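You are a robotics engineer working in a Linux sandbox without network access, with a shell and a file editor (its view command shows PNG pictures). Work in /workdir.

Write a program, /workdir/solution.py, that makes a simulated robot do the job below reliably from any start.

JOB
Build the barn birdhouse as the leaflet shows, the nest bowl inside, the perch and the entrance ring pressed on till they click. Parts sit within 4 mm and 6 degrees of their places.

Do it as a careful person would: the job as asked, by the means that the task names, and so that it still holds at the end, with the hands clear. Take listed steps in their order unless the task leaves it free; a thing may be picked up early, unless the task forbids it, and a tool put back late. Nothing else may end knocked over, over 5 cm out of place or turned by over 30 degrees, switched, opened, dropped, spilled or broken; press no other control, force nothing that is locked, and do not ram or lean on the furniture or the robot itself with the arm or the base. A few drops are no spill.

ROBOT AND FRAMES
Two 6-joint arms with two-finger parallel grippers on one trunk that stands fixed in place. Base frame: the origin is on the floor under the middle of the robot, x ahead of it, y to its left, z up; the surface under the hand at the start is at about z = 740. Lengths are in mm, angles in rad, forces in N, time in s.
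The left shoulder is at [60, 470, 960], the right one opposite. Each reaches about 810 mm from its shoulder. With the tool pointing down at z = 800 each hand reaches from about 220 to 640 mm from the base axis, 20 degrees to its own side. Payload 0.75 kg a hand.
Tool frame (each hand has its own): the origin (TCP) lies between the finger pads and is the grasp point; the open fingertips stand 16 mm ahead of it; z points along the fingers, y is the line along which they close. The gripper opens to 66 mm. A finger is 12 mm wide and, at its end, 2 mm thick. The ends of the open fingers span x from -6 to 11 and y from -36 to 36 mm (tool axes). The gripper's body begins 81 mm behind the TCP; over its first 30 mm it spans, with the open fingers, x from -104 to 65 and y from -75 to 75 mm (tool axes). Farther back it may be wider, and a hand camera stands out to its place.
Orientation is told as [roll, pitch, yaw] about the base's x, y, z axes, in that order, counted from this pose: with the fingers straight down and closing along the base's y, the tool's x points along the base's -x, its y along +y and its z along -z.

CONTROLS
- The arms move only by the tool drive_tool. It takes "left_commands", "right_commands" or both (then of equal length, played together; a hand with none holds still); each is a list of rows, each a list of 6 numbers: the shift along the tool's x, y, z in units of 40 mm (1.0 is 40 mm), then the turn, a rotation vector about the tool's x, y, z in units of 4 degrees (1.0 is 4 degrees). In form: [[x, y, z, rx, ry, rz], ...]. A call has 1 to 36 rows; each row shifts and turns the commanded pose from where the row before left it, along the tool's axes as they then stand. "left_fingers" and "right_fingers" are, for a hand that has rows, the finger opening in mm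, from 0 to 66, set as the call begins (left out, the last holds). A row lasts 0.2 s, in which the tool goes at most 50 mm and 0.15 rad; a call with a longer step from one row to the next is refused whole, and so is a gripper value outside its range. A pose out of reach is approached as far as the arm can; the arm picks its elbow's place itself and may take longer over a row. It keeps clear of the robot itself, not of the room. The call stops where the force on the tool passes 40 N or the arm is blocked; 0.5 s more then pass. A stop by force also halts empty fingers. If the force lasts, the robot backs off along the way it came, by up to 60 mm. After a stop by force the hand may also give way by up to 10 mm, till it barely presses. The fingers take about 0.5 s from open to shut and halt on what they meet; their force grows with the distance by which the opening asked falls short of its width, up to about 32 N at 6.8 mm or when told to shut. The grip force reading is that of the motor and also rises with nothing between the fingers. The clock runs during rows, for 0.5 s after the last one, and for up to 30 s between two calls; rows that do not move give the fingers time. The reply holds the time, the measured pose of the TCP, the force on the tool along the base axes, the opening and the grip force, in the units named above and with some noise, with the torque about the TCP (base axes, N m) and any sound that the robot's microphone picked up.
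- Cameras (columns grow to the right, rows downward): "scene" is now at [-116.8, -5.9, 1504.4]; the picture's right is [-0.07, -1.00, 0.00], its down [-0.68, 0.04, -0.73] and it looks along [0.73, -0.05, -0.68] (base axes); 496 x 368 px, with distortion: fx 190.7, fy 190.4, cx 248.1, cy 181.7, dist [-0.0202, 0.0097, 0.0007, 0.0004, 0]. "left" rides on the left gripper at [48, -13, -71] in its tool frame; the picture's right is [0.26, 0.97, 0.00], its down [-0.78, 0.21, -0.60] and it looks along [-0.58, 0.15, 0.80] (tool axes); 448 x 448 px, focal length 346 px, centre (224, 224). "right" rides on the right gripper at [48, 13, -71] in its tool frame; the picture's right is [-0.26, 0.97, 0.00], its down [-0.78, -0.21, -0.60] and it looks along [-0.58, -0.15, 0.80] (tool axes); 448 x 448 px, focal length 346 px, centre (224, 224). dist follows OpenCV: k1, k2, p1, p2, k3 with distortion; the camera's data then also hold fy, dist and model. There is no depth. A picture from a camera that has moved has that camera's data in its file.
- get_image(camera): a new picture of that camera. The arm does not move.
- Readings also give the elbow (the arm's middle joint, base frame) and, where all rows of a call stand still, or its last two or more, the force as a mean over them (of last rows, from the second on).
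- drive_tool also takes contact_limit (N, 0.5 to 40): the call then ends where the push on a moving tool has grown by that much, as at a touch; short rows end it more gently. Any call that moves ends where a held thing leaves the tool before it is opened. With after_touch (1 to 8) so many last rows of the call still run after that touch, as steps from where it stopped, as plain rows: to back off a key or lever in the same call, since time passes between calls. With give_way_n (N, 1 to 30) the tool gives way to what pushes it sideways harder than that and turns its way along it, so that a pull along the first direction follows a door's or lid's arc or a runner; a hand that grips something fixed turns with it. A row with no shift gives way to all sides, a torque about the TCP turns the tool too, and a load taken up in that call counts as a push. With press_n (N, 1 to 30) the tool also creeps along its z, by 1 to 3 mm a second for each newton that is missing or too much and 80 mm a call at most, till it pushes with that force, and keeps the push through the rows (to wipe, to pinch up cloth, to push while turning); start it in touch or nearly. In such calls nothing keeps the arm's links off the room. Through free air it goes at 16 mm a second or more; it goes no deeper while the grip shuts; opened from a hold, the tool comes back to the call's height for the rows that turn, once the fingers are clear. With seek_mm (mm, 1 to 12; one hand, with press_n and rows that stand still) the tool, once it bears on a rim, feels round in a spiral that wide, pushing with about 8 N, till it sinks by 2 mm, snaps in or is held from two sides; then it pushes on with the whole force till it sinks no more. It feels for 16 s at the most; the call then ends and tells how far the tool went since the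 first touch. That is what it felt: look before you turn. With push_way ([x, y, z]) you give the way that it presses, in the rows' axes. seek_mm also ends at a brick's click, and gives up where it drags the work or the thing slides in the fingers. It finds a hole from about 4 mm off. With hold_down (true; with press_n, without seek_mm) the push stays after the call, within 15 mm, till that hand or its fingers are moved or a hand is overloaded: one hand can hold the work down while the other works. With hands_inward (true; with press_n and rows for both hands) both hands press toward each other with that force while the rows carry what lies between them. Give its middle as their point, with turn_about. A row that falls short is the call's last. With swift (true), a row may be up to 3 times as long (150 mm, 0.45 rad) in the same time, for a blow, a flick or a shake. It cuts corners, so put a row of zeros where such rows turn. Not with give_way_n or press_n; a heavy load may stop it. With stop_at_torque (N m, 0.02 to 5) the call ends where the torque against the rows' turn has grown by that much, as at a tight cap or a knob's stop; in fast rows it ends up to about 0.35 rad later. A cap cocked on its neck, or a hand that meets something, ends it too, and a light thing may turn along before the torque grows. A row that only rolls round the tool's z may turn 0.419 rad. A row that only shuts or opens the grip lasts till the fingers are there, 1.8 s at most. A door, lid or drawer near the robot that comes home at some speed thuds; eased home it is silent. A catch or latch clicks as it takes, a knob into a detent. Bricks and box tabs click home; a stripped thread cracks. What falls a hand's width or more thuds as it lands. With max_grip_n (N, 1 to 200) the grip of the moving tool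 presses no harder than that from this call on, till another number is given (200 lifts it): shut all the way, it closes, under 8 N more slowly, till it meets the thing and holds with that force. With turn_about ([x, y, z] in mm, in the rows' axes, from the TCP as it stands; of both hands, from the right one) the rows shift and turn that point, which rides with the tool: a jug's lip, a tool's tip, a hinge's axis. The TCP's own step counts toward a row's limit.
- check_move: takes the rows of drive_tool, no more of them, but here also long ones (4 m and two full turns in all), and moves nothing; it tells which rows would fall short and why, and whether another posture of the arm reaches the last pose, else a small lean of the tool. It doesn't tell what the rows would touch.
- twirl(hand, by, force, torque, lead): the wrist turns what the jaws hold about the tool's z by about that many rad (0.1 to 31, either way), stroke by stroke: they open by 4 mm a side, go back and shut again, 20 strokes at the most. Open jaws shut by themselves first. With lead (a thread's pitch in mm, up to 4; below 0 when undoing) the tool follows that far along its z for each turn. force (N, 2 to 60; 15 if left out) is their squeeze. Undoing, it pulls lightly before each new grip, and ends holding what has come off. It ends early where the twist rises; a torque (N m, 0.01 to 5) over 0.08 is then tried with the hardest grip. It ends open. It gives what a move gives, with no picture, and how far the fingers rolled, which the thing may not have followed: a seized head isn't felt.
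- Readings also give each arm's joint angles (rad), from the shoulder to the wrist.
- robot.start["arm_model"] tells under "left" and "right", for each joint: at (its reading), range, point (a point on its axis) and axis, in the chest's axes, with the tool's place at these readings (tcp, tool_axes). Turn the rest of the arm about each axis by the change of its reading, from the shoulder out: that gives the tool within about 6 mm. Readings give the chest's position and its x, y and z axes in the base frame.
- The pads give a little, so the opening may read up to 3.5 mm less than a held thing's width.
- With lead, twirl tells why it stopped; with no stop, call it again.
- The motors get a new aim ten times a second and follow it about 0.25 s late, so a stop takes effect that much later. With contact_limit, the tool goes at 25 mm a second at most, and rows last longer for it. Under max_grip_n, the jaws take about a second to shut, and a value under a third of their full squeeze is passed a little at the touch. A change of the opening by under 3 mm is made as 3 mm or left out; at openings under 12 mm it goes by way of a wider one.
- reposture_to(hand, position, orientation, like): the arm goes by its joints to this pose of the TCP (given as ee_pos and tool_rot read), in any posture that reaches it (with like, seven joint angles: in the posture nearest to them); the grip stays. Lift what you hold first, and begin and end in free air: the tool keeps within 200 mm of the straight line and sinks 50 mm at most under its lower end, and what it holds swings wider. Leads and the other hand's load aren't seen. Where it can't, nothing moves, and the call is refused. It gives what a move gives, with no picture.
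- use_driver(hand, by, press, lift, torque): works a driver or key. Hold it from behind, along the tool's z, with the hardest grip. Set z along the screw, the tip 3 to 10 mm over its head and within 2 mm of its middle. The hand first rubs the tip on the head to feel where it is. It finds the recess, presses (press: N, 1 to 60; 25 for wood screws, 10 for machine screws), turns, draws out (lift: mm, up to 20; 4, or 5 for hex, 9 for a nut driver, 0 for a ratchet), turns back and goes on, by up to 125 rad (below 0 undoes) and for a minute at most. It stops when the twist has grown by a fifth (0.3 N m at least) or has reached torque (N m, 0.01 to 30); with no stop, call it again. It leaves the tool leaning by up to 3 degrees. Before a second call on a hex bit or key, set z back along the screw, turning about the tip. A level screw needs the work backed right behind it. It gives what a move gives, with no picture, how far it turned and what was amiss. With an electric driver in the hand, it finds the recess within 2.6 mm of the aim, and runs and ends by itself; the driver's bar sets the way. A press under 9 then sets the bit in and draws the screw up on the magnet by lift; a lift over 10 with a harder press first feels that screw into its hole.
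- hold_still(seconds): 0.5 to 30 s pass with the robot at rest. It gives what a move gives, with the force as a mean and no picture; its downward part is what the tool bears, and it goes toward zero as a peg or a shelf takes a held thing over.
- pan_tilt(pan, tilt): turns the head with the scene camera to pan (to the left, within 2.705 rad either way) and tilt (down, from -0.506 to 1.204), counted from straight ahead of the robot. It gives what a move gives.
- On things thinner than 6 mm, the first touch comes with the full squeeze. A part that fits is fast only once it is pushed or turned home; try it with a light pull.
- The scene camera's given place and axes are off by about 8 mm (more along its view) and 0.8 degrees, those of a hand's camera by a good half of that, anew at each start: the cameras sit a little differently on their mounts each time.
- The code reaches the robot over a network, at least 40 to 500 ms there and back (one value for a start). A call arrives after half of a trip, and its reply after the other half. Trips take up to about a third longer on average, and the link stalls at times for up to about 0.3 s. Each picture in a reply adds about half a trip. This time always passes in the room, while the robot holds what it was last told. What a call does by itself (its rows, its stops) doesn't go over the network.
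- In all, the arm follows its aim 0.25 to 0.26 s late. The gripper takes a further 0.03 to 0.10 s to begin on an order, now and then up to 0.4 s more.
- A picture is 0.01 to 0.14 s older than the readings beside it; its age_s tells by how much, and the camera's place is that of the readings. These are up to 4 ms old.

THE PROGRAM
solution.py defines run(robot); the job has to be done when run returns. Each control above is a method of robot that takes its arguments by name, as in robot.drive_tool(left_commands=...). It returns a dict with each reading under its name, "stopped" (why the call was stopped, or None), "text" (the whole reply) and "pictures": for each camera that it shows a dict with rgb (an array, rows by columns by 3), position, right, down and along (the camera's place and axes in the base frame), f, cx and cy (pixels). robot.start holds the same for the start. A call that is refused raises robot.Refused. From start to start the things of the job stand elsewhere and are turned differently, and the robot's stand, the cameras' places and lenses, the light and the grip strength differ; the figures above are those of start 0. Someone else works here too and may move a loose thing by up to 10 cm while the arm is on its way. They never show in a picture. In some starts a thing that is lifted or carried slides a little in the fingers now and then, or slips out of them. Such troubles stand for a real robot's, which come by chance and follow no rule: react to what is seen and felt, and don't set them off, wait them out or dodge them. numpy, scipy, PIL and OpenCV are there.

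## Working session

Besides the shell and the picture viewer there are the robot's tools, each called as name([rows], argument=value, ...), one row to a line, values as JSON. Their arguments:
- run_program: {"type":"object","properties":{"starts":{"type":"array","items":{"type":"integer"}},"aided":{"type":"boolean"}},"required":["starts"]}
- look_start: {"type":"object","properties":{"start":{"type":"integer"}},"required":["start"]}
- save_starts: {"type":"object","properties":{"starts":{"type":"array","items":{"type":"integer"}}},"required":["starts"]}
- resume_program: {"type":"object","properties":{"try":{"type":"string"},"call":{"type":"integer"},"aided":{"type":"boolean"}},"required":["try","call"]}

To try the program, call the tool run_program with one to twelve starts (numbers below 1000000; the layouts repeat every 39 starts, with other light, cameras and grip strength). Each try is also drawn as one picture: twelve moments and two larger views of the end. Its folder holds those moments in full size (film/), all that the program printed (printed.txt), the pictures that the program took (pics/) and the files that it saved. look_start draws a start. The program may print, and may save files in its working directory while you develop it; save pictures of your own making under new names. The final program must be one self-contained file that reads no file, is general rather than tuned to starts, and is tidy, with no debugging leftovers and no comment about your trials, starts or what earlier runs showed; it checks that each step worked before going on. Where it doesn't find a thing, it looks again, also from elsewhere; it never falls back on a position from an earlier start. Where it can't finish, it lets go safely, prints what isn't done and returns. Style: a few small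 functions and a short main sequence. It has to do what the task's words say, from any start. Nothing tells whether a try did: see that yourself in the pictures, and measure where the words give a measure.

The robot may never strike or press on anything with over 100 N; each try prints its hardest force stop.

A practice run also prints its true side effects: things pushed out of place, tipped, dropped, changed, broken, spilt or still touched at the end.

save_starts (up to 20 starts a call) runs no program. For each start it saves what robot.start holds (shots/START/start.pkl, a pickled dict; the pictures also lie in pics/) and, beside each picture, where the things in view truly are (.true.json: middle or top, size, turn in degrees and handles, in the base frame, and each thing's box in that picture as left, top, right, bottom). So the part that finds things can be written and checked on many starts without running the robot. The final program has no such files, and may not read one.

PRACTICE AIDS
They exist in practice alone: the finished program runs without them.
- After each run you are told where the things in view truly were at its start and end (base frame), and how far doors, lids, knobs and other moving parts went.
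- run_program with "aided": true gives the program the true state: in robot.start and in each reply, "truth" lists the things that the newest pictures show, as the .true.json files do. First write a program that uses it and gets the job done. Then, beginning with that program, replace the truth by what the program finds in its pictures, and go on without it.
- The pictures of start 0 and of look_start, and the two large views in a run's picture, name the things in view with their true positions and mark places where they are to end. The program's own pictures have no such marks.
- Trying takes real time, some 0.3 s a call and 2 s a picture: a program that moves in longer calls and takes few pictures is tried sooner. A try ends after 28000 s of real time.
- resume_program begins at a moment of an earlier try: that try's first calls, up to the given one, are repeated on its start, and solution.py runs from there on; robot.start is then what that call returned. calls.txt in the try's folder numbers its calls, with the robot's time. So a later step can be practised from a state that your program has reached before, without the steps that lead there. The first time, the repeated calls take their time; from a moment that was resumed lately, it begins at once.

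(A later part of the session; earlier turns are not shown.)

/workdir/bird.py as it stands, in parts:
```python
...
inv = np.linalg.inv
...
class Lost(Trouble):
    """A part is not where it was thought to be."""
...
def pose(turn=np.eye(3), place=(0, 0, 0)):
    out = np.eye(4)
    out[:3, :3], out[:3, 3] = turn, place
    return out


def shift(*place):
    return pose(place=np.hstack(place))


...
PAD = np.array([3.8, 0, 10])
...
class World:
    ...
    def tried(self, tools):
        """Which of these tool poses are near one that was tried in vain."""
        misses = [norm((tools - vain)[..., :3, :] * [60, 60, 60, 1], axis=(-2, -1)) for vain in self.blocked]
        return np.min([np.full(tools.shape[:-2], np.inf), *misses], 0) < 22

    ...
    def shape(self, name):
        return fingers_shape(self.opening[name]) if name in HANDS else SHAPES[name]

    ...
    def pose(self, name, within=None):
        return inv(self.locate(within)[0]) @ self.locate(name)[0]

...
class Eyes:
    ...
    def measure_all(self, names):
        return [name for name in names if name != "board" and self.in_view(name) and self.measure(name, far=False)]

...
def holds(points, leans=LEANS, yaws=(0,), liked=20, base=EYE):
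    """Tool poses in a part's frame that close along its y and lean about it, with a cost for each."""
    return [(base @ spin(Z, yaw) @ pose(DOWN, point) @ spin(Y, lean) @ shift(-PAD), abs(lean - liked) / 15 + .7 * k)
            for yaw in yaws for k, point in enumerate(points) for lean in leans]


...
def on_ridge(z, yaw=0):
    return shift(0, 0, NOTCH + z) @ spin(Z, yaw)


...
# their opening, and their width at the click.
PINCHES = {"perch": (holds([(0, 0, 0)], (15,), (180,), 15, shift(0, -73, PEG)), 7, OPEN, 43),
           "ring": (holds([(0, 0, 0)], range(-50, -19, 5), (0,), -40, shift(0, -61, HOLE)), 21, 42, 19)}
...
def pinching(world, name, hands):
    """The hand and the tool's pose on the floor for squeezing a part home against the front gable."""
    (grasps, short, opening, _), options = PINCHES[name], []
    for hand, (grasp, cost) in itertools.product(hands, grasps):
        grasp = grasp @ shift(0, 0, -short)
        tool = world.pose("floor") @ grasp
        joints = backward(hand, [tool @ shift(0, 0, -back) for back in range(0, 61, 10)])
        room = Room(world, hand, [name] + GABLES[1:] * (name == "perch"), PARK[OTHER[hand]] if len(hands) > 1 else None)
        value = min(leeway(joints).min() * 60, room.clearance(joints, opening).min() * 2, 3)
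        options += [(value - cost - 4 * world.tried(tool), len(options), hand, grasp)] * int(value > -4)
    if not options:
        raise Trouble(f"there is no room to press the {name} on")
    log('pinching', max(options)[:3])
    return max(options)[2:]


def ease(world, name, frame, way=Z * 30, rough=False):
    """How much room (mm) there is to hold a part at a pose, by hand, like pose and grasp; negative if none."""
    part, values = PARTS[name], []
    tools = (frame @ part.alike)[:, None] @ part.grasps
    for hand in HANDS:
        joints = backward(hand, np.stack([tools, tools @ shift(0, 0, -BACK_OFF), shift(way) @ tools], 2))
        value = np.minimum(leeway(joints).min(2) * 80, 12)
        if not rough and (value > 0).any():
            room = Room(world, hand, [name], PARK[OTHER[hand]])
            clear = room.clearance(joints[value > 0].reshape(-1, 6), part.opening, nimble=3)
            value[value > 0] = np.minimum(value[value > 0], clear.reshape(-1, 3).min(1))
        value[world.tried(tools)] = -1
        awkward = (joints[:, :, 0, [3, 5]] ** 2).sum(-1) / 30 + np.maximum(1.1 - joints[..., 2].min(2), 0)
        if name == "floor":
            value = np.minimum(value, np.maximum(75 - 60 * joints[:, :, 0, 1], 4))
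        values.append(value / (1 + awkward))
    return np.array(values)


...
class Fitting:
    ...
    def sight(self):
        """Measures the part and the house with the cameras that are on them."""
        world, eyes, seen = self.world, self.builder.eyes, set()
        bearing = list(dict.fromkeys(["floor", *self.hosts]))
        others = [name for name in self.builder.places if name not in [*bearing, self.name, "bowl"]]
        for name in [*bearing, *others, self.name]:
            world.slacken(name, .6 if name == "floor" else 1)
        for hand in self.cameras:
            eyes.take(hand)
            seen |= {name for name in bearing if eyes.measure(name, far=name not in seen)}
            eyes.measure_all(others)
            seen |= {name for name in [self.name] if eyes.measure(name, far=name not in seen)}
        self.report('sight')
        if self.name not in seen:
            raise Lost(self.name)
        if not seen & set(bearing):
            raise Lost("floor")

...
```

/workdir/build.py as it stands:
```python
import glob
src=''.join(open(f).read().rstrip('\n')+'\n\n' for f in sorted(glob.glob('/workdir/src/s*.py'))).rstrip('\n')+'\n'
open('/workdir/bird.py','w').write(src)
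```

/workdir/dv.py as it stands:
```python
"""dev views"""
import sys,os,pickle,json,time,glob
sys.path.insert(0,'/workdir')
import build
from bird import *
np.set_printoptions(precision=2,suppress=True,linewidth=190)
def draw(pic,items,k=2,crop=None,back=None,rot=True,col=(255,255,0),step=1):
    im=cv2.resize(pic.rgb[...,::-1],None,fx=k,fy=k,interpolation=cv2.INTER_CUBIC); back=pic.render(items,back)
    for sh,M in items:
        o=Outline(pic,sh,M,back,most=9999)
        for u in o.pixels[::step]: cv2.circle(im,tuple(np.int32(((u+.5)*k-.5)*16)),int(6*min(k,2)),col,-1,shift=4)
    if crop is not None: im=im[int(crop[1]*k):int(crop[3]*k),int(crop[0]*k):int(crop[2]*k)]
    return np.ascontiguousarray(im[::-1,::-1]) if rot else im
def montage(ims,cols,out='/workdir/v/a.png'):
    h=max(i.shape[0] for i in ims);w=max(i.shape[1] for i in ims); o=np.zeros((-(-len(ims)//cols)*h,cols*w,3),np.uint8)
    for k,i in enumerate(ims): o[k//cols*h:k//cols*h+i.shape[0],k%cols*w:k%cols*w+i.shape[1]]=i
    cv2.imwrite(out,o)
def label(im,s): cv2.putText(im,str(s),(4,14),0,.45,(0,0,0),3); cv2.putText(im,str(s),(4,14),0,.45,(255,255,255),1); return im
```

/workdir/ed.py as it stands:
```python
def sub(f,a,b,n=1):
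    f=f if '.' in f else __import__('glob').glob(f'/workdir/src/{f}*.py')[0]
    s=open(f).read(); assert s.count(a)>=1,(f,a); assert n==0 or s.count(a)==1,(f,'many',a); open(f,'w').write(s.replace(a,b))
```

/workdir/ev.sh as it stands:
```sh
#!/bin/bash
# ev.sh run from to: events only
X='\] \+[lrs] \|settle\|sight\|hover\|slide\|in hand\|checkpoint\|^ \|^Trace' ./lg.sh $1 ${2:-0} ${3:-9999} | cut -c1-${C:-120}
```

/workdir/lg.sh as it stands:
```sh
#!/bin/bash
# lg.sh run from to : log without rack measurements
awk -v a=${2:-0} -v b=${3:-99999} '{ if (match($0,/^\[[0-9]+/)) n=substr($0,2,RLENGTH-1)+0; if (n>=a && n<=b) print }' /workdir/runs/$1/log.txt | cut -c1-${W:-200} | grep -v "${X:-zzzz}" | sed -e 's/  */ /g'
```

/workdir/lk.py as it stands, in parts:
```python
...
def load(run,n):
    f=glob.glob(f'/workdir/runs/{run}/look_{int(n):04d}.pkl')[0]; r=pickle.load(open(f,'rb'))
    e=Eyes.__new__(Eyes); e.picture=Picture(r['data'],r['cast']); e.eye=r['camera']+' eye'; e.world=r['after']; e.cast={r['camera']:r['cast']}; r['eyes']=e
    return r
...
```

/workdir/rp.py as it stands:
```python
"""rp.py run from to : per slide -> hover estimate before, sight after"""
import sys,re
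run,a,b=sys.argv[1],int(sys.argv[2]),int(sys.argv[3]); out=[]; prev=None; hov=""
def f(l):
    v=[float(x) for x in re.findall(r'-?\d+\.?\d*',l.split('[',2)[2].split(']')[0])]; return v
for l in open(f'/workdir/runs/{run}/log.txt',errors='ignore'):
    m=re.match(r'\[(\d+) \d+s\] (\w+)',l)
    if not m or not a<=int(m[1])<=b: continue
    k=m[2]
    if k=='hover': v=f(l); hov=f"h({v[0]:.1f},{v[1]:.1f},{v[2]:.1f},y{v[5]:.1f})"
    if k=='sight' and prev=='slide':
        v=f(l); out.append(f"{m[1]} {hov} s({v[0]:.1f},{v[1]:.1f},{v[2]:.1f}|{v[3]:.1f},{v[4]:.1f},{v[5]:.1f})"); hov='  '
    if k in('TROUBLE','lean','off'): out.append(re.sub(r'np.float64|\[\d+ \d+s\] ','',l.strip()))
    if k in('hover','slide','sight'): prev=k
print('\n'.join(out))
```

```bash
cd /workdir && nproc; free -g | head -2; cat src/s5_world.py; grep -n "PAD\b" src/s1*.py src/s4*.py; cat src/s4_kinematics.py | sed -n 1,80p
```

```text
2
               total        used        free      shared  buff/cache   available
Mem:               3           0           3           0           0           3

# ---------------------------------------------------------------- what is where

JOINT_DOUBT = np.array([.015, .008, .01, .035, .03, .035])
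TRUNK = [(shift(-60, 0, 805), np.array([230, 600, 35]))] + [
    (shift(*SHOULDER[hand][:2], 920), np.array([75, 75, 90])) for hand in HANDS]


class World:
    """A Kalman filter over the joints' zero errors, the cameras' mounts and the poses of all things."""

    def __init__(self):
        names = [*HANDS, "left eye", "right eye", "scene eye", *SHAPES]
        self.slot = {name: slice(6 * i, 6 * i + 6) for i, name in enumerate(names)}
        self.state, self.cover = np.zeros(6 * len(names)), np.zeros((6 * len(names),) * 2)
        self.parent, self.base, self.read, self.opening, self.blocked = {}, {}, {}, {}, []
        for hand in HANDS:
            self.cover[self.slot[hand], self.slot[hand]] = np.diag(JOINT_DOUBT ** 2)

    def put(self, name, parent, frame, cover, twist=0):
        slot = self.slot[name]
        self.parent[name], self.base[name], self.state[slot] = parent, frame, twist
        self.cover[slot] = self.cover[:, slot] = 0
        self.cover[slot, slot] = cover

    def loosen(self, name, cover):
        self.cover[self.slot[name], self.slot[name]] += cover

    def slack(self, name):
        """How a thing may have slid: in the fingers, in its seat or on the board."""
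        holder = self.parent[name]
        if holder in HANDS:
            move, cover = adjoint(self.pose(holder, name) @ shift(PAD)), spread((1, .2, 1), (1.5, 2, .6))
        elif "wall" in name or "gable" in name or holder == "board" and name in RACKED:
            move, cover = adjoint(shift(0, 0, SHAPES[name].boxes[:, 0, 2].min() + 8)), spread(.3, (1, .4, .3))
        else:
            move = adjoint(pose(self.pose(name, holder)[:3, :3].T))
            cover = spread((.35, 1, .35), .6) if holder == "floor" else spread((1, 1, .1), (.1, .1, .8))
        return move @ cover @ move.T

    def slacken(self, name, scale=1):
        """Allows for a small slide since the last look; a mounted part stays near its seat."""
        if self.parent[name] == "floor":
            for values in (self.state, self.cover, self.cover.T):
                values[self.slot[name]] *= .8
        self.loosen(name, self.slack(name) * scale ** 2)

    def tried(self, tools):
        """Which of these tool poses are near one that was tried in vain."""
        misses = [norm((tools - vain)[..., :3, :] * [60, 60, 60, 1], axis=(-2, -1)) for vain in self.blocked]
        return np.min([np.full(tools.shape[:-2], np.inf), *misses], 0) < 22

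    def forget(self, name):
        self.parent.pop(name, None)

    def known(self):
        return [name for name in SHAPES if name in self.parent and self.parent[name] in (None, *HANDS, *self.parent)]

    def joints(self, hand):
        return self.read[hand] + self.state[self.slot[hand]]

    def shape(self, name):
        return fingers_shape(self.opening[name]) if name in HANDS else SHAPES[name]

    def locate(self, name):
        """The pose in the base frame, and how it moves with the state."""
        slope = np.zeros((6, len(self.state)))
        if name is None:
            return EYE, slope
        if name in HANDS:
            slope[:, self.slot[name]] = screws(name, self.joints(name))
            return forward(name, self.joints(name)), slope
        frame, slope = self.locate(self.parent[name])
        frame = frame @ self.base[name] @ to_pose(self.state[self.slot[name]])
        slope[:, self.slot[name]] = adjoint(frame)
        return frame, slope

    def pose(self, name, within=None):
        return inv(self.locate(within)[0]) @ self.locate(name)[0]

    def relate(self, name, within):
        (frame, slope), (outer, outer_slope) = self.locate(name), self.locate(within)
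        return inv(outer) @ frame, adjoint(inv(frame)) @ (slope - outer_slope)

    def doubt(self, name, within):
        slope = self.relate(name, within)[1]
        return slope @ self.cover @ slope.T + spread(.12, .07)

    def fuse(self, name, eye, fit):
        start = self.state.copy()
        for _ in range(3):
            frame, slope = self.relate(name, eye)
            miss = to_twist(inv(frame) @ fit.frame) + slope @ (self.state - start)
            gain = self.cover @ slope.T @ inv(np.eye(6) + fit.matrix @ self.doubt(name, eye))
            self.state = start + gain @ (fit.matrix @ miss + fit.vector)
        self.cover -= gain @ fit.matrix @ slope @ self.cover
        self.cover = (self.cover + self.cover.T) / 2

    def obstacles(self, ignore=(), ground=True):
        """Inverse poses and half sizes of all boxes, with or without the table and the board's top."""
        boxes = list(TRUNK)
        for name in self.known():
            if name not in ignore:
                frame = self.pose(name)
                boxes += [(frame @ shift(box.mean(0)), (box[1] - box[0]) / 2)
                          for box in SHAPES[name].boxes[2 * (name == "board" and not ground):]]
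        return inv(np.array([frame for frame, _ in boxes])), np.array([half for _, half in boxes])


def distances(points, obstacles):
    """Distance of each point from the nearest box; negative inside."""
    frames, halves = obstacles
    flat = points.reshape(-1, 3).astype(np.float32)
    out = np.inf
    for frame, half in zip(frames.astype(np.float32), halves.astype(np.float32)):
        beyond = np.abs(flat @ frame[:3, :3].T + frame[:3, 3]) - half
        outside = np.maximum(beyond, 0)
        inside = np.minimum(np.maximum(np.maximum(beyond[:, 0], beyond[:, 1]), beyond[:, 2]), 0)
        out = np.minimum(out, np.sqrt(np.einsum("ij,ij->i", outside, outside)) + inside)
    return out.reshape(points.shape[:-1])


class Room:
    """The free space for one arm, with the other arm and all things as they stand."""

    def __init__(self, world, hand, ignore=(), rival=None):
        self.hand, other = hand, OTHER[hand]
        self.obstacles = world.obstacles(ignore)
        centres, radii = spheres(other, np.array([world.joints(other) if rival is None else rival]), world.opening[other])
        self.rival = centres[0], np.maximum(radii, 5)

    def free(self, points):
        centres, radii = self.rival
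        apart = cdist(points.reshape(-1, 3), centres)
        apart -= radii
        return np.minimum(distances(points, self.obstacles), apart.min(1).reshape(points.shape[:-1]))

    def clearance(self, joints, opening, load=None, nimble=1):
        """Least clearance of the arm and of the points that it carries, for each row of joint angles.

        That of the fingers, which need less, counts nimble times."""
        joints = np.atleast_2d(joints)
        centres, radii = spheres(self.hand, joints, opening)
        if load is not None:
            tools = forward(self.hand, joints)
            centres = np.concatenate([centres, load @ tools[:, :3, :3].transpose(0, 2, 1) + tools[:, None, :3, 3]], 1)
            radii = np.r_[radii, np.zeros(len(load))]
        return ((self.free(centres) - radii) * np.where(radii > 0, 1, nimble)).min(1)
src/s4_kinematics.py:9:PAD = np.array([3.8, 0, 10])

# ---------------------------------------------------------------- the arms' kinematics

HANDS = ("left", "right")
OTHER = dict(zip(HANDS, HANDS[::-1]))
SHOULDER = {"left": np.array([60, 470, 959.9]), "right": np.array([60, -470, 959.9])}
UPPER, FORE, HAND = 305.94, 300, 199.7
DOWN = np.diag([-1., 1, -1])
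PAD = np.array([3.8, 0, 10])
# Joints: heading, upper arm from the vertical, elbow bend, forearm roll, wrist bend, tool roll.
LOWEST = np.array([-2, -1.2, .47, -2.95, .25, -2.95])
HIGHEST = np.array([2, 1.37, 2.5, 2.95, 2.1, 2.95])
LEVERS = np.array([500, 500, 350, 150, 200, 60])
# Spheres (x, y, z, radius) round the gripper's rail, its camera housings and the wrist.
BODY = np.array([(x, y, -88, 22) for x in (-12, 10) for y in (-62, -37, -12, 12, 37, 62)] + [
    (x, y, z, 22) for x, z in ((-103, -112), (-78, -121), (-48, -121)) for y in (-14, 14)] + [
    (52, -14, -78, 19), (52, 14, -78, 19), (30, 0, -90, 20), (-6, 0, -118, 36), (0, 0, -160, 37), (0, 0, -200, 38)], float)


def swivel(axis, angles):
    cross = np.cross(np.eye(3), axis)
    angles = np.asarray(angles)[..., None, None]
    return np.eye(3) + np.sin(angles) * cross + (1 - np.cos(angles)) * (cross @ cross)


def chain(hand, joints):
    """Orientations of the six links, and the places of elbow and wrist."""
    links = list(itertools.accumulate(
        [swivel(axis, joints[..., k]) for k, axis in enumerate((Z, Y, Y, Z, Y, Z))], np.matmul))
    elbow = SHOULDER[hand] + links[1][..., 2] * UPPER
    return links, elbow, elbow + links[2][..., 2] * FORE


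def forward(hand, joints):
    links, _, wrist = chain(hand, joints)
    tool = np.zeros(joints.shape[:-1] + (4, 4)) + EYE
    tool[..., :3, :3], tool[..., :3, 3] = links[5], wrist + links[5][..., 2] * HAND
    return tool


def backward(hand, tool):
    tool = np.asarray(tool)
    x, y, z = np.moveaxis(tool[..., :3, 3] - tool[..., :3, 2] * HAND - SHOULDER[hand], -1, 0)
    bend = np.arccos(np.clip((x * x + y * y + z * z - UPPER ** 2 - FORE ** 2) / (2 * UPPER * FORE), -1, 1))
    heading = np.arctan2(y, x)
    lift = np.arctan2(np.hypot(x, y), z) - np.arctan2(FORE * np.sin(bend), UPPER + FORE * np.cos(bend))
    rest = swivel(Y, -lift - bend) @ swivel(Z, -heading) @ tool[..., :3, :3]
    return np.stack([heading, lift, bend, np.arctan2(rest[..., 1, 2], rest[..., 0, 2]),
                     np.arccos(np.clip(rest[..., 2, 2], -1, 1)),
                     np.arctan2(rest[..., 2, 1], -rest[..., 2, 0])], -1)


def screws(hand, joints):
    """Motion of the tool (at the base frame's origin) for a small turn of each joint."""
    links, elbow, wrist = chain(hand, joints)
    axes = np.array([link[:, k] for link, k in zip(links, (2, 1, 1, 2, 1, 2))])
    return np.c_[np.cross([SHOULDER[hand]] * 2 + [elbow] + [wrist] * 3, axes), axes].T


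def leeway(joints):
    """How far the joints are from their limits; negative when out of reach."""
    return np.minimum(joints - LOWEST, HIGHEST - joints).min(-1)


def spheres(hand, joints, opening):
    """Centres and radii of spheres that cover an arm, for rows of joint angles."""
    cuts = np.array([finger_section(opening, side, z) for z in (16, 8, 0, -10, -22, -36, -52, -70) for side in (-1, 1)])
    fingers = np.vstack([*cuts, *(cuts[6:, ::2] + cuts[6:, 1::2]) / 2])
    links, elbow, wrist = chain(hand, joints)
    local = np.vstack([fingers, BODY[:, :3]]) + [0, 0, HAND]
    arm = [wrist + (elbow - wrist) * share for share in (.17, .35, .55, .77, 1)]
    centres = np.concatenate([wrist[:, None] + local @ links[5].transpose(0, 2, 1), np.stack(arm, 1)], 1)
    return centres, np.r_[np.where(fingers[:, 2] > 12, -2.5, 0), BODY[:, 3], 36, 38, 38, 38, 45]
```

```bash
cd /workdir && cp -r src src_c9 && python - <<'EOF'
from ed import sub
sub('s5','''        """Which of these tool poses are near one that was tried in vain."""
        misses = [norm((tools - vain)[..., :3, :] * [60, 60, 60, 1], axis=(-2, -1)) for vain in self.blocked]
        return np.min([np.full(tools.shape[:-2], np.inf), *misses], 0) < 22
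''','''        """How often each of these tool poses, or one near it, was tried in vain."""
        misses = [norm((tools - vain)[..., :3, :] * [60, 60, 60, 1], axis=(-2, -1)) for vain in self.blocked]
        return (np.array([np.full(tools.shape[:-2], np.inf), *misses]) < 22).sum(0)
''')
sub('s8','value[world.tried(tools)] = -1','value[world.tried(tools) > 0] = -1')
sub('s8','shift(0, -73, PEG)), 7, OPEN, 43)','shift(0, -73, PEG)), 4.5, OPEN, 43)')
sub('s8','''        grasp = grasp @ shift(0, 0, -short)
        tool''','''        misses = world.tried(world.pose("floor") @ grasp @ shift(0, 0, -short))
        grasp = grasp @ shift(0, 0, min(1.5 * misses, 3) - short)
        tool''')
sub('s8','(value - cost - 4 * world.tried(tool), len(options)','(value - cost - 4 * (misses > 0), len(options)')
sub('sa','''        if not seen & set(bearing):
            raise Lost("floor")''','''        if not seen & set(bearing) and len(beside) < 2:
            raise Lost("floor")''')
sub('sa','''        world, eyes, seen = self.world, self.builder.eyes, set()
        bearing''','''        world, eyes, seen, beside = self.world, self.builder.eyes, set(), set()
        bearing''')
sub('sa','''            eyes.measure_all(others)
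            seen''','''            beside |= set(eyes.measure_all(others))
            seen''')
EOF
./ev.sh 032_start131 | grep -n -B8 -A6 "missed"; ./ev.sh 032_start138 | grep -n -B8 -A6 "missed"
```

```text
104-[369 831s] hampered? 1.3 4.8 0.57
105-[371 831s] hook [np.float64(33.7)]
106-[378 844s] pinching (np.float64(2.6666666666666665), 2, 'left')
107-[383 857s] !! drive_tool None snap time: 857.4 | left_ee_pos: [382.2, -57.1, 887.7] | left_tool_rot: [-0.093, -0.567, 0.
108-[383 857s] clinch left [ 0.57 0. -0.82] 19.2 snap 30.3 [ 0.11 1.15 0.41 -0.41 -0.11 0.48]
109-[389 864s] plan beam left -0.2 z [-0. -0.17 -0.98]
110-[389 864s] relay beam left 11.841312166362787 [372.3 259.63 750.06]
111-[398 898s] gripped beam 0.0 [-0.37 0.47 -0.19 0.33 -0.69 -0.11]
112:[400 901s] TROUBLE the fingers missed the beam
113-[400 901s] plan beam left -0.0 z [ 0. 0. -1.]
114-[400 901s] relay beam left 11.841310076144929 [372.3 259.63 750.05]
115-[402 915s] TROUBLE the beam is not where it was
116-[404 919s] spot score beam 0.97
117-[404 919s] plan beam left -0.3 z [-0. -0.17 -0.98]
118-[404 919s] relay beam left 11.75101611261434 [372.28 259.63 750.03]
47-[41 166s] spot score cupola 0
48-[44 179s] spot score cupola 0
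49-[46 184s] spot score cupola 0
50-[48 188s] spot score cupola 0
51-[51 200s] spot score cupola 0.99
52-[51 200s] plan floor right 4.7 z [ 0. 0.62 -0.79]
53-[51 200s] relay beam left 11.27076698408144 [422.37 155.44 753.17]
54-[58 220s] gripped beam 0.0 [-0.13 -0.22 0.29 0.08 -0.2 0.3 ]
55:[60 224s] TROUBLE the fingers missed the beam
56-[60 224s] plan floor right 4.7 z [ 0. 0.62 -0.79]
57-[60 224s] relay beam left 11.245485988111577 [422.46 155.37 753.15]
58-[67 239s] gripped beam 8.9 [-0.18 0.61 -0.11 -0.15 0.14 -0.07]
59-[74 256s] set down [ 1.69 -0.29 -1.45 0.09 0.27 -0.2 ]
60-[77 261s] plan floor right 4.7 z [ 0. 0.62 -0.79]
61-[77 261s] relay beam left 7.760177892899649 [422.31 155.45 750.09]
```

```bash
cd /workdir && ./lg.sh 032_start131 389 420 | grep -v settle | cut -c1-170; echo; ./lg.sh 032_start138 51 70 | grep -v settle| cut -c1-170; sed -n '390,402p' runs/032_start131/moves.txt | cut -c1-170
```

```text
[389 864s] r floor: ok q0.62 f0.61 n281 s2.6 d0.5/0.3
[389 864s] r front gable: ok q0.69 f0.81 n259 s1.8 d0.3/0.1
[389 864s] r far wall: NO q0.00 f0.00 n2 s0.0 d0.0/0.0
[389 864s] r near wall: NO q1.13 f0.78 n8 s0.2 d0.0/0.2
[389 864s] r flower gable: NO q0.00 f0.00 n0 s0.0 d0.0/0.0
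[389 864s] r perch: ok q0.41 f0.69 n63 s2.5 d0.8/0.5
[389 864s] r ring: ok q0.69 f0.66 n208 s3.5 d1.3/0.5
[389 864s] sight [-0.02 0.12 -5.61 -0.16 -0.1 -0.09] 5.5
[389 864s] == checkpoint ring
[389 864s] plan beam left -0.2 z [-0. -0.17 -0.98]
[389 864s] relay beam left 11.841312166362787 [372.3 259.63 750.06]
[392 889s] l beam: ok q0.84 f0.86 n304 s2.1 d0.5/0.7
[394 891s] l beam: ok q0.72 f0.77 n237 s1.7 d0.4/0.4
[398 898s] gripped beam 0.0 [-0.37 0.47 -0.19 0.33 -0.69 -0.11]
[400 901s] TROUBLE the fingers missed the beam
[400 901s] plan beam left -0.0 z [ 0. 0. -1.]
[400 901s] relay beam left 11.841310076144929 [372.3 259.63 750.05]
[402 915s] l beam: NO q0.39 f0.72 n240 s7.2 d14.2/6.9 x1
[402 915s] TROUBLE the beam is not where it was
[404 919s] l cupola: ok q0.86 f0.80 n171 s1.1 d0.2/0.1
[404 919s] spot score beam 0.97
[404 919s] l spot beam: [316. 296. 745.] yaw 10 (2.4s)
[404 919s] plan beam left -0.3 z [-0. -0.17 -0.98]
[404 919s] relay beam left 11.75101611261434 [372.28 259.63 750.03]
[406 938s] l beam: ok q0.44 f0.80 n270 s2.1 d1.5/0.7
[408 940s] l beam: ok q0.42 f0.75 n220 s1.8 d0.6/0.5
[411 945s] gripped beam 8.9 [-0.67 0.43 -0.73 0.36 -0.92 -0.02]
[413 947s] l beam: ok q0.56 f0.67 n118 s3.6 d4.6/12.6
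[413 947s] in hand beam 8.9 [ -2.13 -0.6 4.32 -1.08 -11.56 0.16]
[415 952s] l beam: ok q0.49 f0.46 n118 s0.9 d0.5/0.6
[418 958s] set down [ 2.44 0.74 -0.85 0.05 0.23 -0.01]

[51 200s] l far wall: ok q0.80 f0.79 n204 s1.9 d0.4/0.4
[51 200s] l flower gable: ok q0.90 f0.82 n214 s0.9 d0.8/0.1
[51 200s] spot score cupola 0.99
[51 200s] l spot cupola: [580. 290. 742.] yaw -3 (0.4s)
[51 200s] == checkpoint survey
[51 200s] plan floor right 4.7 z [ 0. 0.62 -0.79]
[51 200s] relay beam left 11.27076698408144 [422.37 155.44 753.17]
[53 211s] l beam: ok q0.86 f0.85 n292 s1.7 d0.6/0.5
[55 214s] l beam: ok q0.54 f0.73 n226 s1.0 d0.5/0.2
[58 220s] gripped beam 0.0 [-0.13 -0.22 0.29 0.08 -0.2 0.3 ]
[60 224s] TROUBLE the fingers missed the beam
[60 224s] plan floor right 4.7 z [ 0. 0.62 -0.79]
[60 224s] relay beam left 11.245485988111577 [422.46 155.37 753.15]
[62 230s] l beam: ok q0.90 f0.85 n237 s5.6 d10.6/7.9 x1
[64 233s] l beam: ok q0.58 f0.75 n242 s0.8 d0.1/0.2
[67 239s] gripped beam 8.9 [-0.18 0.61 -0.11 -0.15 0.14 -0.07]
[69 242s] l beam: ok q0.41 f0.66 n111 s2.3 d3.8/2.7
[69 242s] in hand beam 8.9 [-2.83 0.28 2.15 -1.51 -1.25 -1.77]
593 1284.8 drive_tool right 5 [367.6 -73.  912.9] F [ 4.  2. -0.] w 6.7 q [0.53, 0.877, 1.311, 1.24, 1.426, 2.069]
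594 1286.5 drive_tool right 5 [367.  -72.8 912.8] F [3. 1. 1.] w 6.7 q [0.532, 0.875, 1.312, 1.237, 1.424, 2.07]
595 1288.5 drive_tool right 7 [367.8 -71.5 911.1] F [ 3.  2. -1.] w 7.0 q [0.534, 0.875, 1.313, 1.235, 1.41, 2.049]
598 1295.8 drive_tool right 21 [370.2 -70.8 910.8] F [-10.  -4.   4.] w 6.7 q [0.53, 0.899, 1.286, 1.246, 1.44, 2.078]
601 1299.3 drive_tool right 4 [367.8 -71.9 913.2] F [ 9.  5. -5.] w 6.7 q [0.531, 0.884, 1.303, 1.246, 1.434, 2.082]
604 1302.5 drive_tool right 2 [366.4 -71.8 916.3] F [ 8.  4. -4.] w 6.7 q [0.533, 0.875, 1.308, 1.245, 1.435, 2.084]
605 1304.1 drive_tool right 5 [367.6 -72.4 913.1] F [ 1.  1. -0.] w 6.7 q [0.532, 0.874, 1.311, 1.236, 1.421, 2.075]
606 1305.7 drive_tool right 5 [367.4 -72.1 913.6] F [ 4.  2. -0.] w 6.7 q [0.532, 0.874, 1.312, 1.24, 1.422, 2.067]
607 1307.7 drive_tool right 7 [368.9 -70.6 911.3] F [5. 2. 4.] w 6.7 q [0.535, 0.874, 1.313, 1.237, 1.404, 2.055]
610 1314.8 drive_tool right 21 [370.5 -71.6 911.2] F [-8. -3.  3.] w 6.7 q [0.528, 0.897, 1.288, 1.245, 1.44, 2.068]
613 1322.0 drive_tool right 21 [370.7 -71.8 911.3] F [-7. -2.  2.] w 6.7 q [0.528, 0.897, 1.288, 1.246, 1.441, 2.069]
616 1325.4 drive_tool right 4 [367.4 -72.3 916.1] F [ 9.  4. -4.] w 6.7 q [0.531, 0.876, 1.306, 1.244, 1.435, 2.082]
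619 1328.7 drive_tool right 2 [366.5 -74.3 915. ] F [1. 2. 1.] w 6.7 q [0.528, 0.876, 1.314, 1.245, 1.438, 2.074]
```

```bash
cd /workdir && cat lk.py; ls runs/032_start138/look_00[56]*; grep -n "^5[3-9] \|^6[0-9] " runs/032_start138/moves.txt | cut -c1-170; python lk.py 032_start138 53 55 62 64 69 c=3
```

```text
"""lk.py run n[@name or @x0,y0,x1,y1] ... : overlays"""
from dv import *
def load(run,n):
    f=glob.glob(f'/workdir/runs/{run}/look_{int(n):04d}.pkl')[0]; r=pickle.load(open(f,'rb'))
    e=Eyes.__new__(Eyes); e.picture=Picture(r['data'],r['cast']); e.eye=r['camera']+' eye'; e.world=r['after']; e.cast={r['camera']:r['cast']}; r['eyes']=e
    return r
def show(r,k=1,name=None,crop=None,plain=False,which='after',size=440):
    e=r['eyes']; e.world=w=r[which]; pic=e.picture
    if name:
        M=[f[1] for f in r['fits'] if f[0]==name]; M=M[-1] if M else w.pose(name,e.eye)
        u=pic.project(carry(M,HULLS[name])).clip(0,448); c=(u.min(0)+u.max(0))/2; h=min(224,max((u.max(0)-u.min(0)).max()/2+10,20)); c=c.clip(h,448-h); crop=(*(c-h),*(c+h))
    if crop is not None: k=size/max(crop[2]-crop[0],crop[3]-crop[1])
    im=cv2.resize(pic.rgb[...,::-1],None,fx=k,fy=k,interpolation=cv2.INTER_CUBIC)
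    fits={f[0]:f for f in r['fits']}
    for n in [] if plain else w.known():
        if n=='board': continue
        M=fits[n][1] if n in fits else w.pose(n,e.eye); col=(255,255,0) if n in fits and fits[n][2] else (255,0,255) if n in fits else (255,128,0)
        for u in Outline(pic,SHAPES[n],M,e.backdrop(n),most=9999).pixels: cv2.circle(im,tuple(np.int32(((u+.5)*k-.5)*16)),int(5*min(k,2.5)),col,-1,shift=4)
    if crop is not None: im=im[int(crop[1]*k):int(crop[3]*k),int(crop[0]*k):int(crop[2]*k)]
    return label(np.ascontiguousarray(im if r['camera']=='scene' else im[::-1,::-1]),f"{r['n']} {r['camera']}")
if __name__=='__main__':
    run=sys.argv[1]; ims=[]; cols=3
    for a in sys.argv[2:]:
        if '_start' in a: run=a; continue
        if a.startswith('c='): cols=int(a[2:]); continue
        plain=a.endswith('!'); a=a.rstrip('!'); n,_,c=a.partition('@'); r=load(run,n)
        ims.append(show(r,plain=plain,name=c.replace('_',' ') if c and ',' not in c else None,crop=[float(v) for v in c.split(',')] if ',' in c else None))
    montage(ims,min(cols,len(ims)))
runs/032_start138/look_0051.pkl
runs/032_start138/look_0053.pkl
runs/032_start138/look_0055.pkl
runs/032_start138/look_0062.pkl
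runs/032_start138/look_0064.pkl
runs/032_start138/look_0069.pkl
35:54 213.6 drive_tool left 5 [278.1 138.  779.5] F [ 0. -3.  2.] w 37.0 q [-1.081, 0.655, 1.775, 0.299, 0.666, -1.365]
36:56 216.2 drive_tool left 5 [282.2 137.7 760.1] F [-3.  6.  3.] w 37.0 q [-1.071, 0.71, 1.765, 0.313, 0.623, -1.382]
37:57 218.1 drive_tool left 5 [282.9 138.8 758.9] F [ 1. -4.  2.] w 36.6 q [-1.069, 0.711, 1.771, 0.318, 0.613, -1.385]
38:58 219.8 drive_tool left 4 [282.9 138.9 758.8] F [-3.  4. -1.] w 0.0 q [-1.067, 0.711, 1.771, 0.315, 0.613, -1.379]
39:59 221.7 drive_tool left 4 [283.3 139.1 758.9] F [-2.  2. -0.] w 37.0 q [-1.068, 0.71, 1.772, 0.322, 0.612, -1.388]
40:60 224.2 drive_tool left 8 [274.2 139.8 800.2] F [ 3. -4. -5.] w 37.0 q [-1.09, 0.597, 1.782, 0.287, 0.719, -1.365]
41:61 230.5 drive_tool left 2 [274.6 139.4 801.8] F [-0.  2. -6.] w 37.0 q [-1.085, 0.597, 1.773, 0.27, 0.732, -1.346]
42:63 233.3 drive_tool left 6 [291.3 141.7 781.3] F [ 0. -2.  2.] w 37.0 q [-1.034, 0.645, 1.784, 0.268, 0.627, -1.176]
43:65 235.8 drive_tool left 5 [293.7 143.6 759.4] F [-3.  4.  4.] w 37.0 q [-1.029, 0.702, 1.784, 0.299, 0.576, -1.201]
44:66 237.7 drive_tool left 5 [293.3 143.8 759.1] F [ 4. -6. -0.] w 37.0 q [-1.029, 0.703, 1.785, 0.296, 0.575, -1.198]
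45:67 239.3 drive_tool left 4 [293.3 144.3 759.2] F [ 2. -1.  0.] w 8.9 q [-1.029, 0.703, 1.783, 0.294, 0.581, -1.196]
46:68 241.9 drive_tool left 8 [292.1 144.7 788.1] F [-1.  2. -5.] w 8.9 q [-1.029, 0.629, 1.778, 0.255, 0.662, -1.152]
```

View /workdir/v/a.png

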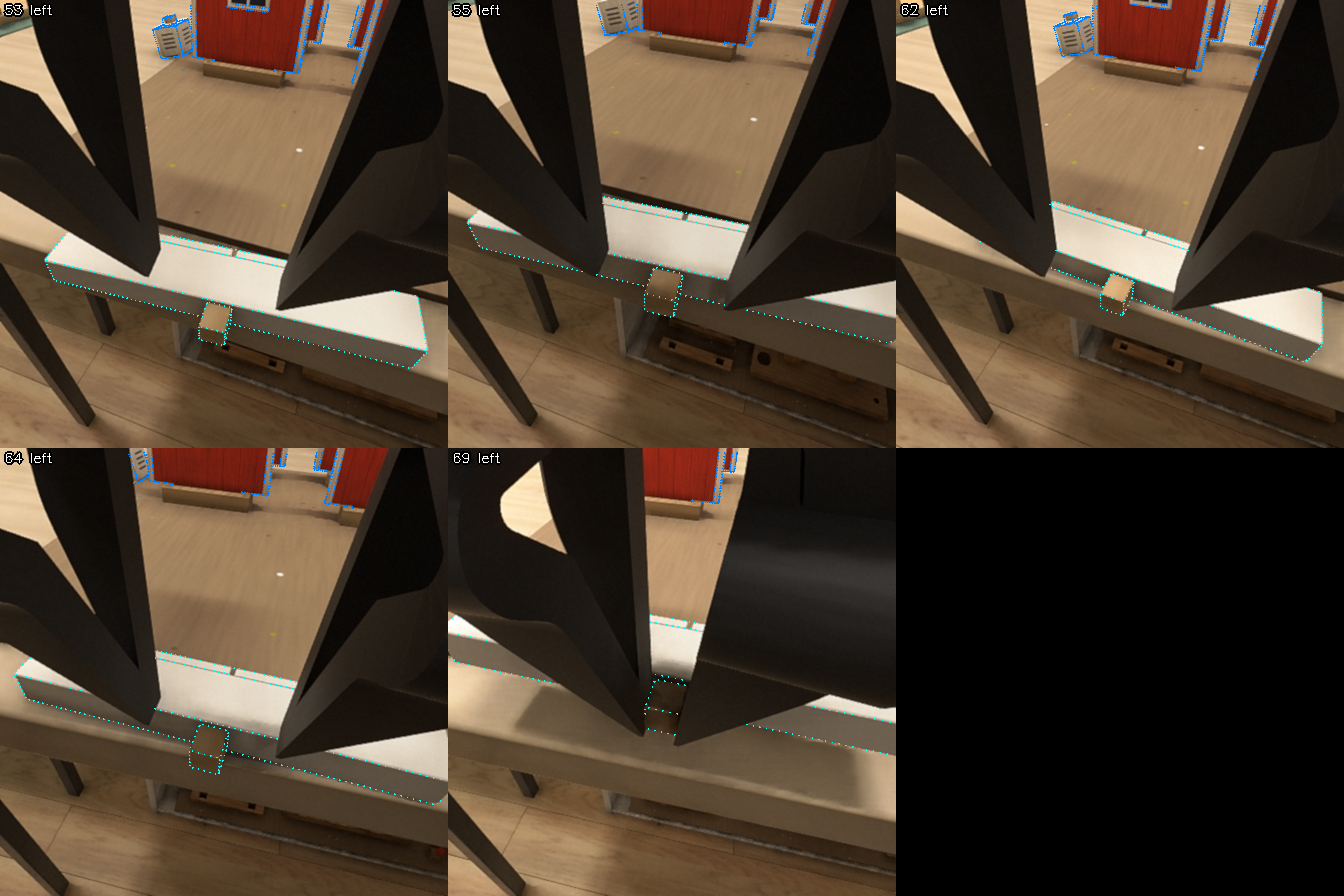

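```bash
cd /workdir && for d in runs/029* runs/03*; do grep -h -A3 "gripped beam \([0-9]\.\|10\.\)" $d/log.txt | grep "gripped\|in hand" | sed "s|^|$(basename $d) |" | cut -c1-140; done; python - <<'EOF'
from dv import *
from lk import load
for run,ns in (('032_start138',(55,62,64,69)),('032_start131',(394,402,408,413))):
    for n in ns:
        r=load(run,n); w=r['after']; print(run,n,'beam in tool',(inv(shift(PAD))@w.pose('beam','left')@shift(0,0,29.5))[:3].round(2).tolist(), 'beam',w.pose('beam')[:3,3].round(1),'board z',w.pose('board')[2,3].round(1))
EOF
```

```text
029_start48 [50 179s] gripped beam 8.8 [ 1.31  0.8  -0.51  0.2   0.42 -0.24]
029_start48 [52 181s] in hand beam 8.8 [-1.12 -0.2   1.82 -0.49 -0.22  0.25]
029_start57 [71 258s] gripped beam 8.9 [-0.15  1.27 -1.41 -0.07  0.35  0.26]
029_start57 [73 261s] in hand beam 8.9 [ 0.04 -0.39  1.78 -0.48 -0.28 -0.24]
029_start75 [76 267s] gripped beam 8.7 [ 1.14 -1.26 -1.19  0.43  0.42 -0.13]
029_start75 [78 269s] in hand beam 8.7 [-1.14  0.11  1.74  0.73  0.18  0.09]
030_start108 [57 199s] gripped beam 8.8 [ 1.26 -0.56 -0.15 -0.61 -0.03  0.51]
030_start108 [59 201s] in hand beam 8.8 [-1.83  0.64  1.61 -0.11 -0.15 -0.96]
030_start98 [383 931s] gripped beam 8.8 [ 0.21 -0.23  0.15  0.02  0.21 -0.19]
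030_start98 [385 934s] in hand beam 8.8 [-2.4   0.08  2.63 -0.99 -0.83 -0.04]
030_start99 [57 209s] gripped beam 8.8 [ 0.09  0.46  0.62  0.2  -0.11  0.27]
030_start99 [59 212s] in hand beam 8.8 [-3.39  0.6   1.77 -0.45 -2.2   0.21]
030_start99 [74 245s] gripped beam 8.8 [-0.32 -0.65  0.03 -0.1   0.08  0.16]
030_start99 [76 248s] in hand beam 8.8 [-2.51 -0.13  2.15 -1.12 -0.56 -0.56]
032_start126 [46 172s] gripped beam 8.7 [ 0.46  0.17 -0.32 -0.33 -0.   -0.06]
032_start126 [48 175s] in hand beam 8.7 [-0.57  0.44  1.41  0.27  0.17  0.13]
032_start131 [398 898s] gripped beam 0.0 [-0.37  0.47 -0.19  0.33 -0.69 -0.11]
032_start131 [411 945s] gripped beam 8.9 [-0.67  0.43 -0.73  0.36 -0.92 -0.02]
032_start131 [413 947s] in hand beam 8.9 [ -2.13  -0.6    4.32  -1.08 -11.56   0.16]
032_start131 [429 983s] gripped beam 8.9 [-1.36 -1.26  0.7   0.4  -0.27 -0.11]
032_start131 [431 986s] in hand beam 8.9 [-2.2   0.11  2.71 -1.18 -0.38 -1.02]
032_start136 [51 181s] gripped beam 8.8 [ 0.86  1.4  -0.68  0.31  0.53 -0.14]
032_start136 [53 183s] in hand beam 8.8 [-1.31 -0.43  1.35 -0.32 -0.26  0.02]
032_start138 [58 220s] gripped beam 0.0 [-0.13 -0.22  0.29  0.08 -0.2   0.3 ]
032_start138 [67 239s] gripped beam 8.9 [-0.18  0.61 -0.11 -0.15  0.14 -0.07]
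032_start138 [69 242s] in hand beam 8.9 [-2.83  0.28  2.15 -1.51 -1.25 -1.77]
032_start138 [84 277s] gripped beam 8.9 [-0.06 -0.17 -0.06 -0.14  0.19 -0.56]
032_start138 [86 280s] in hand beam 8.9 [-3.05  0.61  3.11 -1.02 -0.41  0.16]
032_start139 [48 174s] gripped beam 8.8 [ 1.76 -0.12 -0.56 -0.23  0.19 -0.01]
032_start139 [50 176s] in hand beam 8.8 [-1.37 -0.36  1.02 -0.12 -0.1   0.04]
032_start146 [58 198s] gripped beam 8.8 [ 0.07  0.73 -0.17 -0.07  0.16 -0.24]
032_start146 [60 200s] in hand beam 8.8 [-0.18  0.03  1.17 -0.17 -0.12  0.33]
032_start153 [76 272s] gripped beam 8.8 [ 0.68 -0.23 -0.42  0.06  0.04 -0.31]
032_start153 [78 274s] in hand beam 8.8 [-0.88 -0.12  1.58  0.93 -0.74  0.65]
032_start138 55 beam in tool [[0.18, -0.01, 0.98, -3.96], [-0.0, -1.0, -0.01, 1.22], [0.98, 0.0, -0.18, 24.11]] beam [314.4 141.1 746.8] board z 746.5
032_start138 62 beam in tool [[0.17, 0.13, 0.98, -14.49], [-0.01, -0.99, 0.14, 2.3], [0.98, -0.03, -0.17, 48.48]] beam [325.  141.4 746.9] board z 746.5
032_start138 64 beam in tool [[0.17, 0.0, 0.98, -0.87], [0.01, -1.0, 0.0, 2.57], [0.98, 0.01, -0.17, 25.18]] beam [325.  141.5 746.9] board z 746.5
032_start138 69 beam in tool [[0.15, -0.03, 0.99, -5.91], [0.02, -1.0, -0.03, 0.45], [0.99, 0.03, -0.15, 5.15]] beam [326.6 143.9 774.9] board z 746.5
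032_start131 394 beam in tool [[0.0, 0.01, 1.0, -1.65], [0.01, -1.0, 0.01, 0.98], [1.0, 0.01, -0.0, 24.66]] beam [304.2 291.2 744.1] board z 743.3
032_start131 402 beam in tool [[-0.0, -0.0, 1.0, -5.61], [-0.0, -1.0, -0.0, -0.13], [1.0, -0.0, 0.0, 46.78]] beam [304.2 291.2 744.1] board z 743.3
032_start131 408 beam in tool [[-0.01, -0.01, 1.0, -3.85], [-0.0, -1.0, -0.01, 0.45], [1.0, -0.0, 0.01, 22.16]] beam [316.9 295.7 746.5] board z 743.2
032_start131 413 beam in tool [[-0.2, 0.0, 0.98, -6.06], [0.02, -1.0, 0.0, -0.57], [0.98, 0.02, 0.2, 6.06]] beam [320.  296.9 781.7] board z 743.2
```

```bash
cd /workdir && python - <<'EOF'
from ed import sub
sub('s8','''on_ridge(0), on_ridge(11), 11, (7, 58), spare=holds([(2.5, 0, 33)], (35, 45, 55, 68, 80, 90), liked=0)),''',
'''on_ridge(0), on_ridge(11), 11, (7, 58),
                 spare=holds([(2.5, 0, 33)], (35, 45, 55), liked=0) + holds([(2.5, 0, 34.5)], (68, 80, 90), liked=0)),''')
EOF
grep -n "sticks" runs/032_start131/log.txt runs/032_start153/log.txt; python rp.py 032_start131 700 800 2>/dev/null | tail -40 | cut -c1-170
```

```text
runs/032_start131/log.txt:1710:[716 1530s] TROUBLE the hat sticks
runs/032_start153/log.txt:209:[160 449s] TROUBLE the bowl sticks
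703 h(0.1,-0.4,1.6,y-0.2) s(-0.2,-0.7,-1.6|-0.6,-0.0,0.1)
706    s(-0.0,-0.6,-4.3|-0.0,-0.2,-0.2)
709    s(0.7,-0.0,0.2|-1.1,-3.4,0.2)
712    s(4.1,-0.0,0.9|-1.3,-1.8,0.6)
715    s(3.0,0.6,1.0|-1.3,-3.1,0.6)
TROUBLE the hat sticks
731 h(0.1,0.0,2.0,y-0.0) s(0.8,0.6,-0.8|-0.9,-1.9,-0.1)
742 h(0.3,-0.2,3.5,y0.4) s(0.4,-0.6,-0.8|0.1,0.0,0.5)
755 h(0.2,0.4,1.9,y0.0) s(0.4,0.3,-0.3|-0.5,-0.4,-0.2)
763 h(-0.2,-0.7,1.2,y-0.3) s(0.3,-0.3,-3.3|-0.9,0.3,0.1)
766    s(0.2,-0.8,-6.5|-0.6,-0.1,0.1)
lean -1.7 [(54.4), (-54.8)]
769    s(0.3,-0.6,-6.5|-0.4,0.1,0.7)
lean -0.8 [(55.3), (-53.8)]
off hat 1.0 0.2
```

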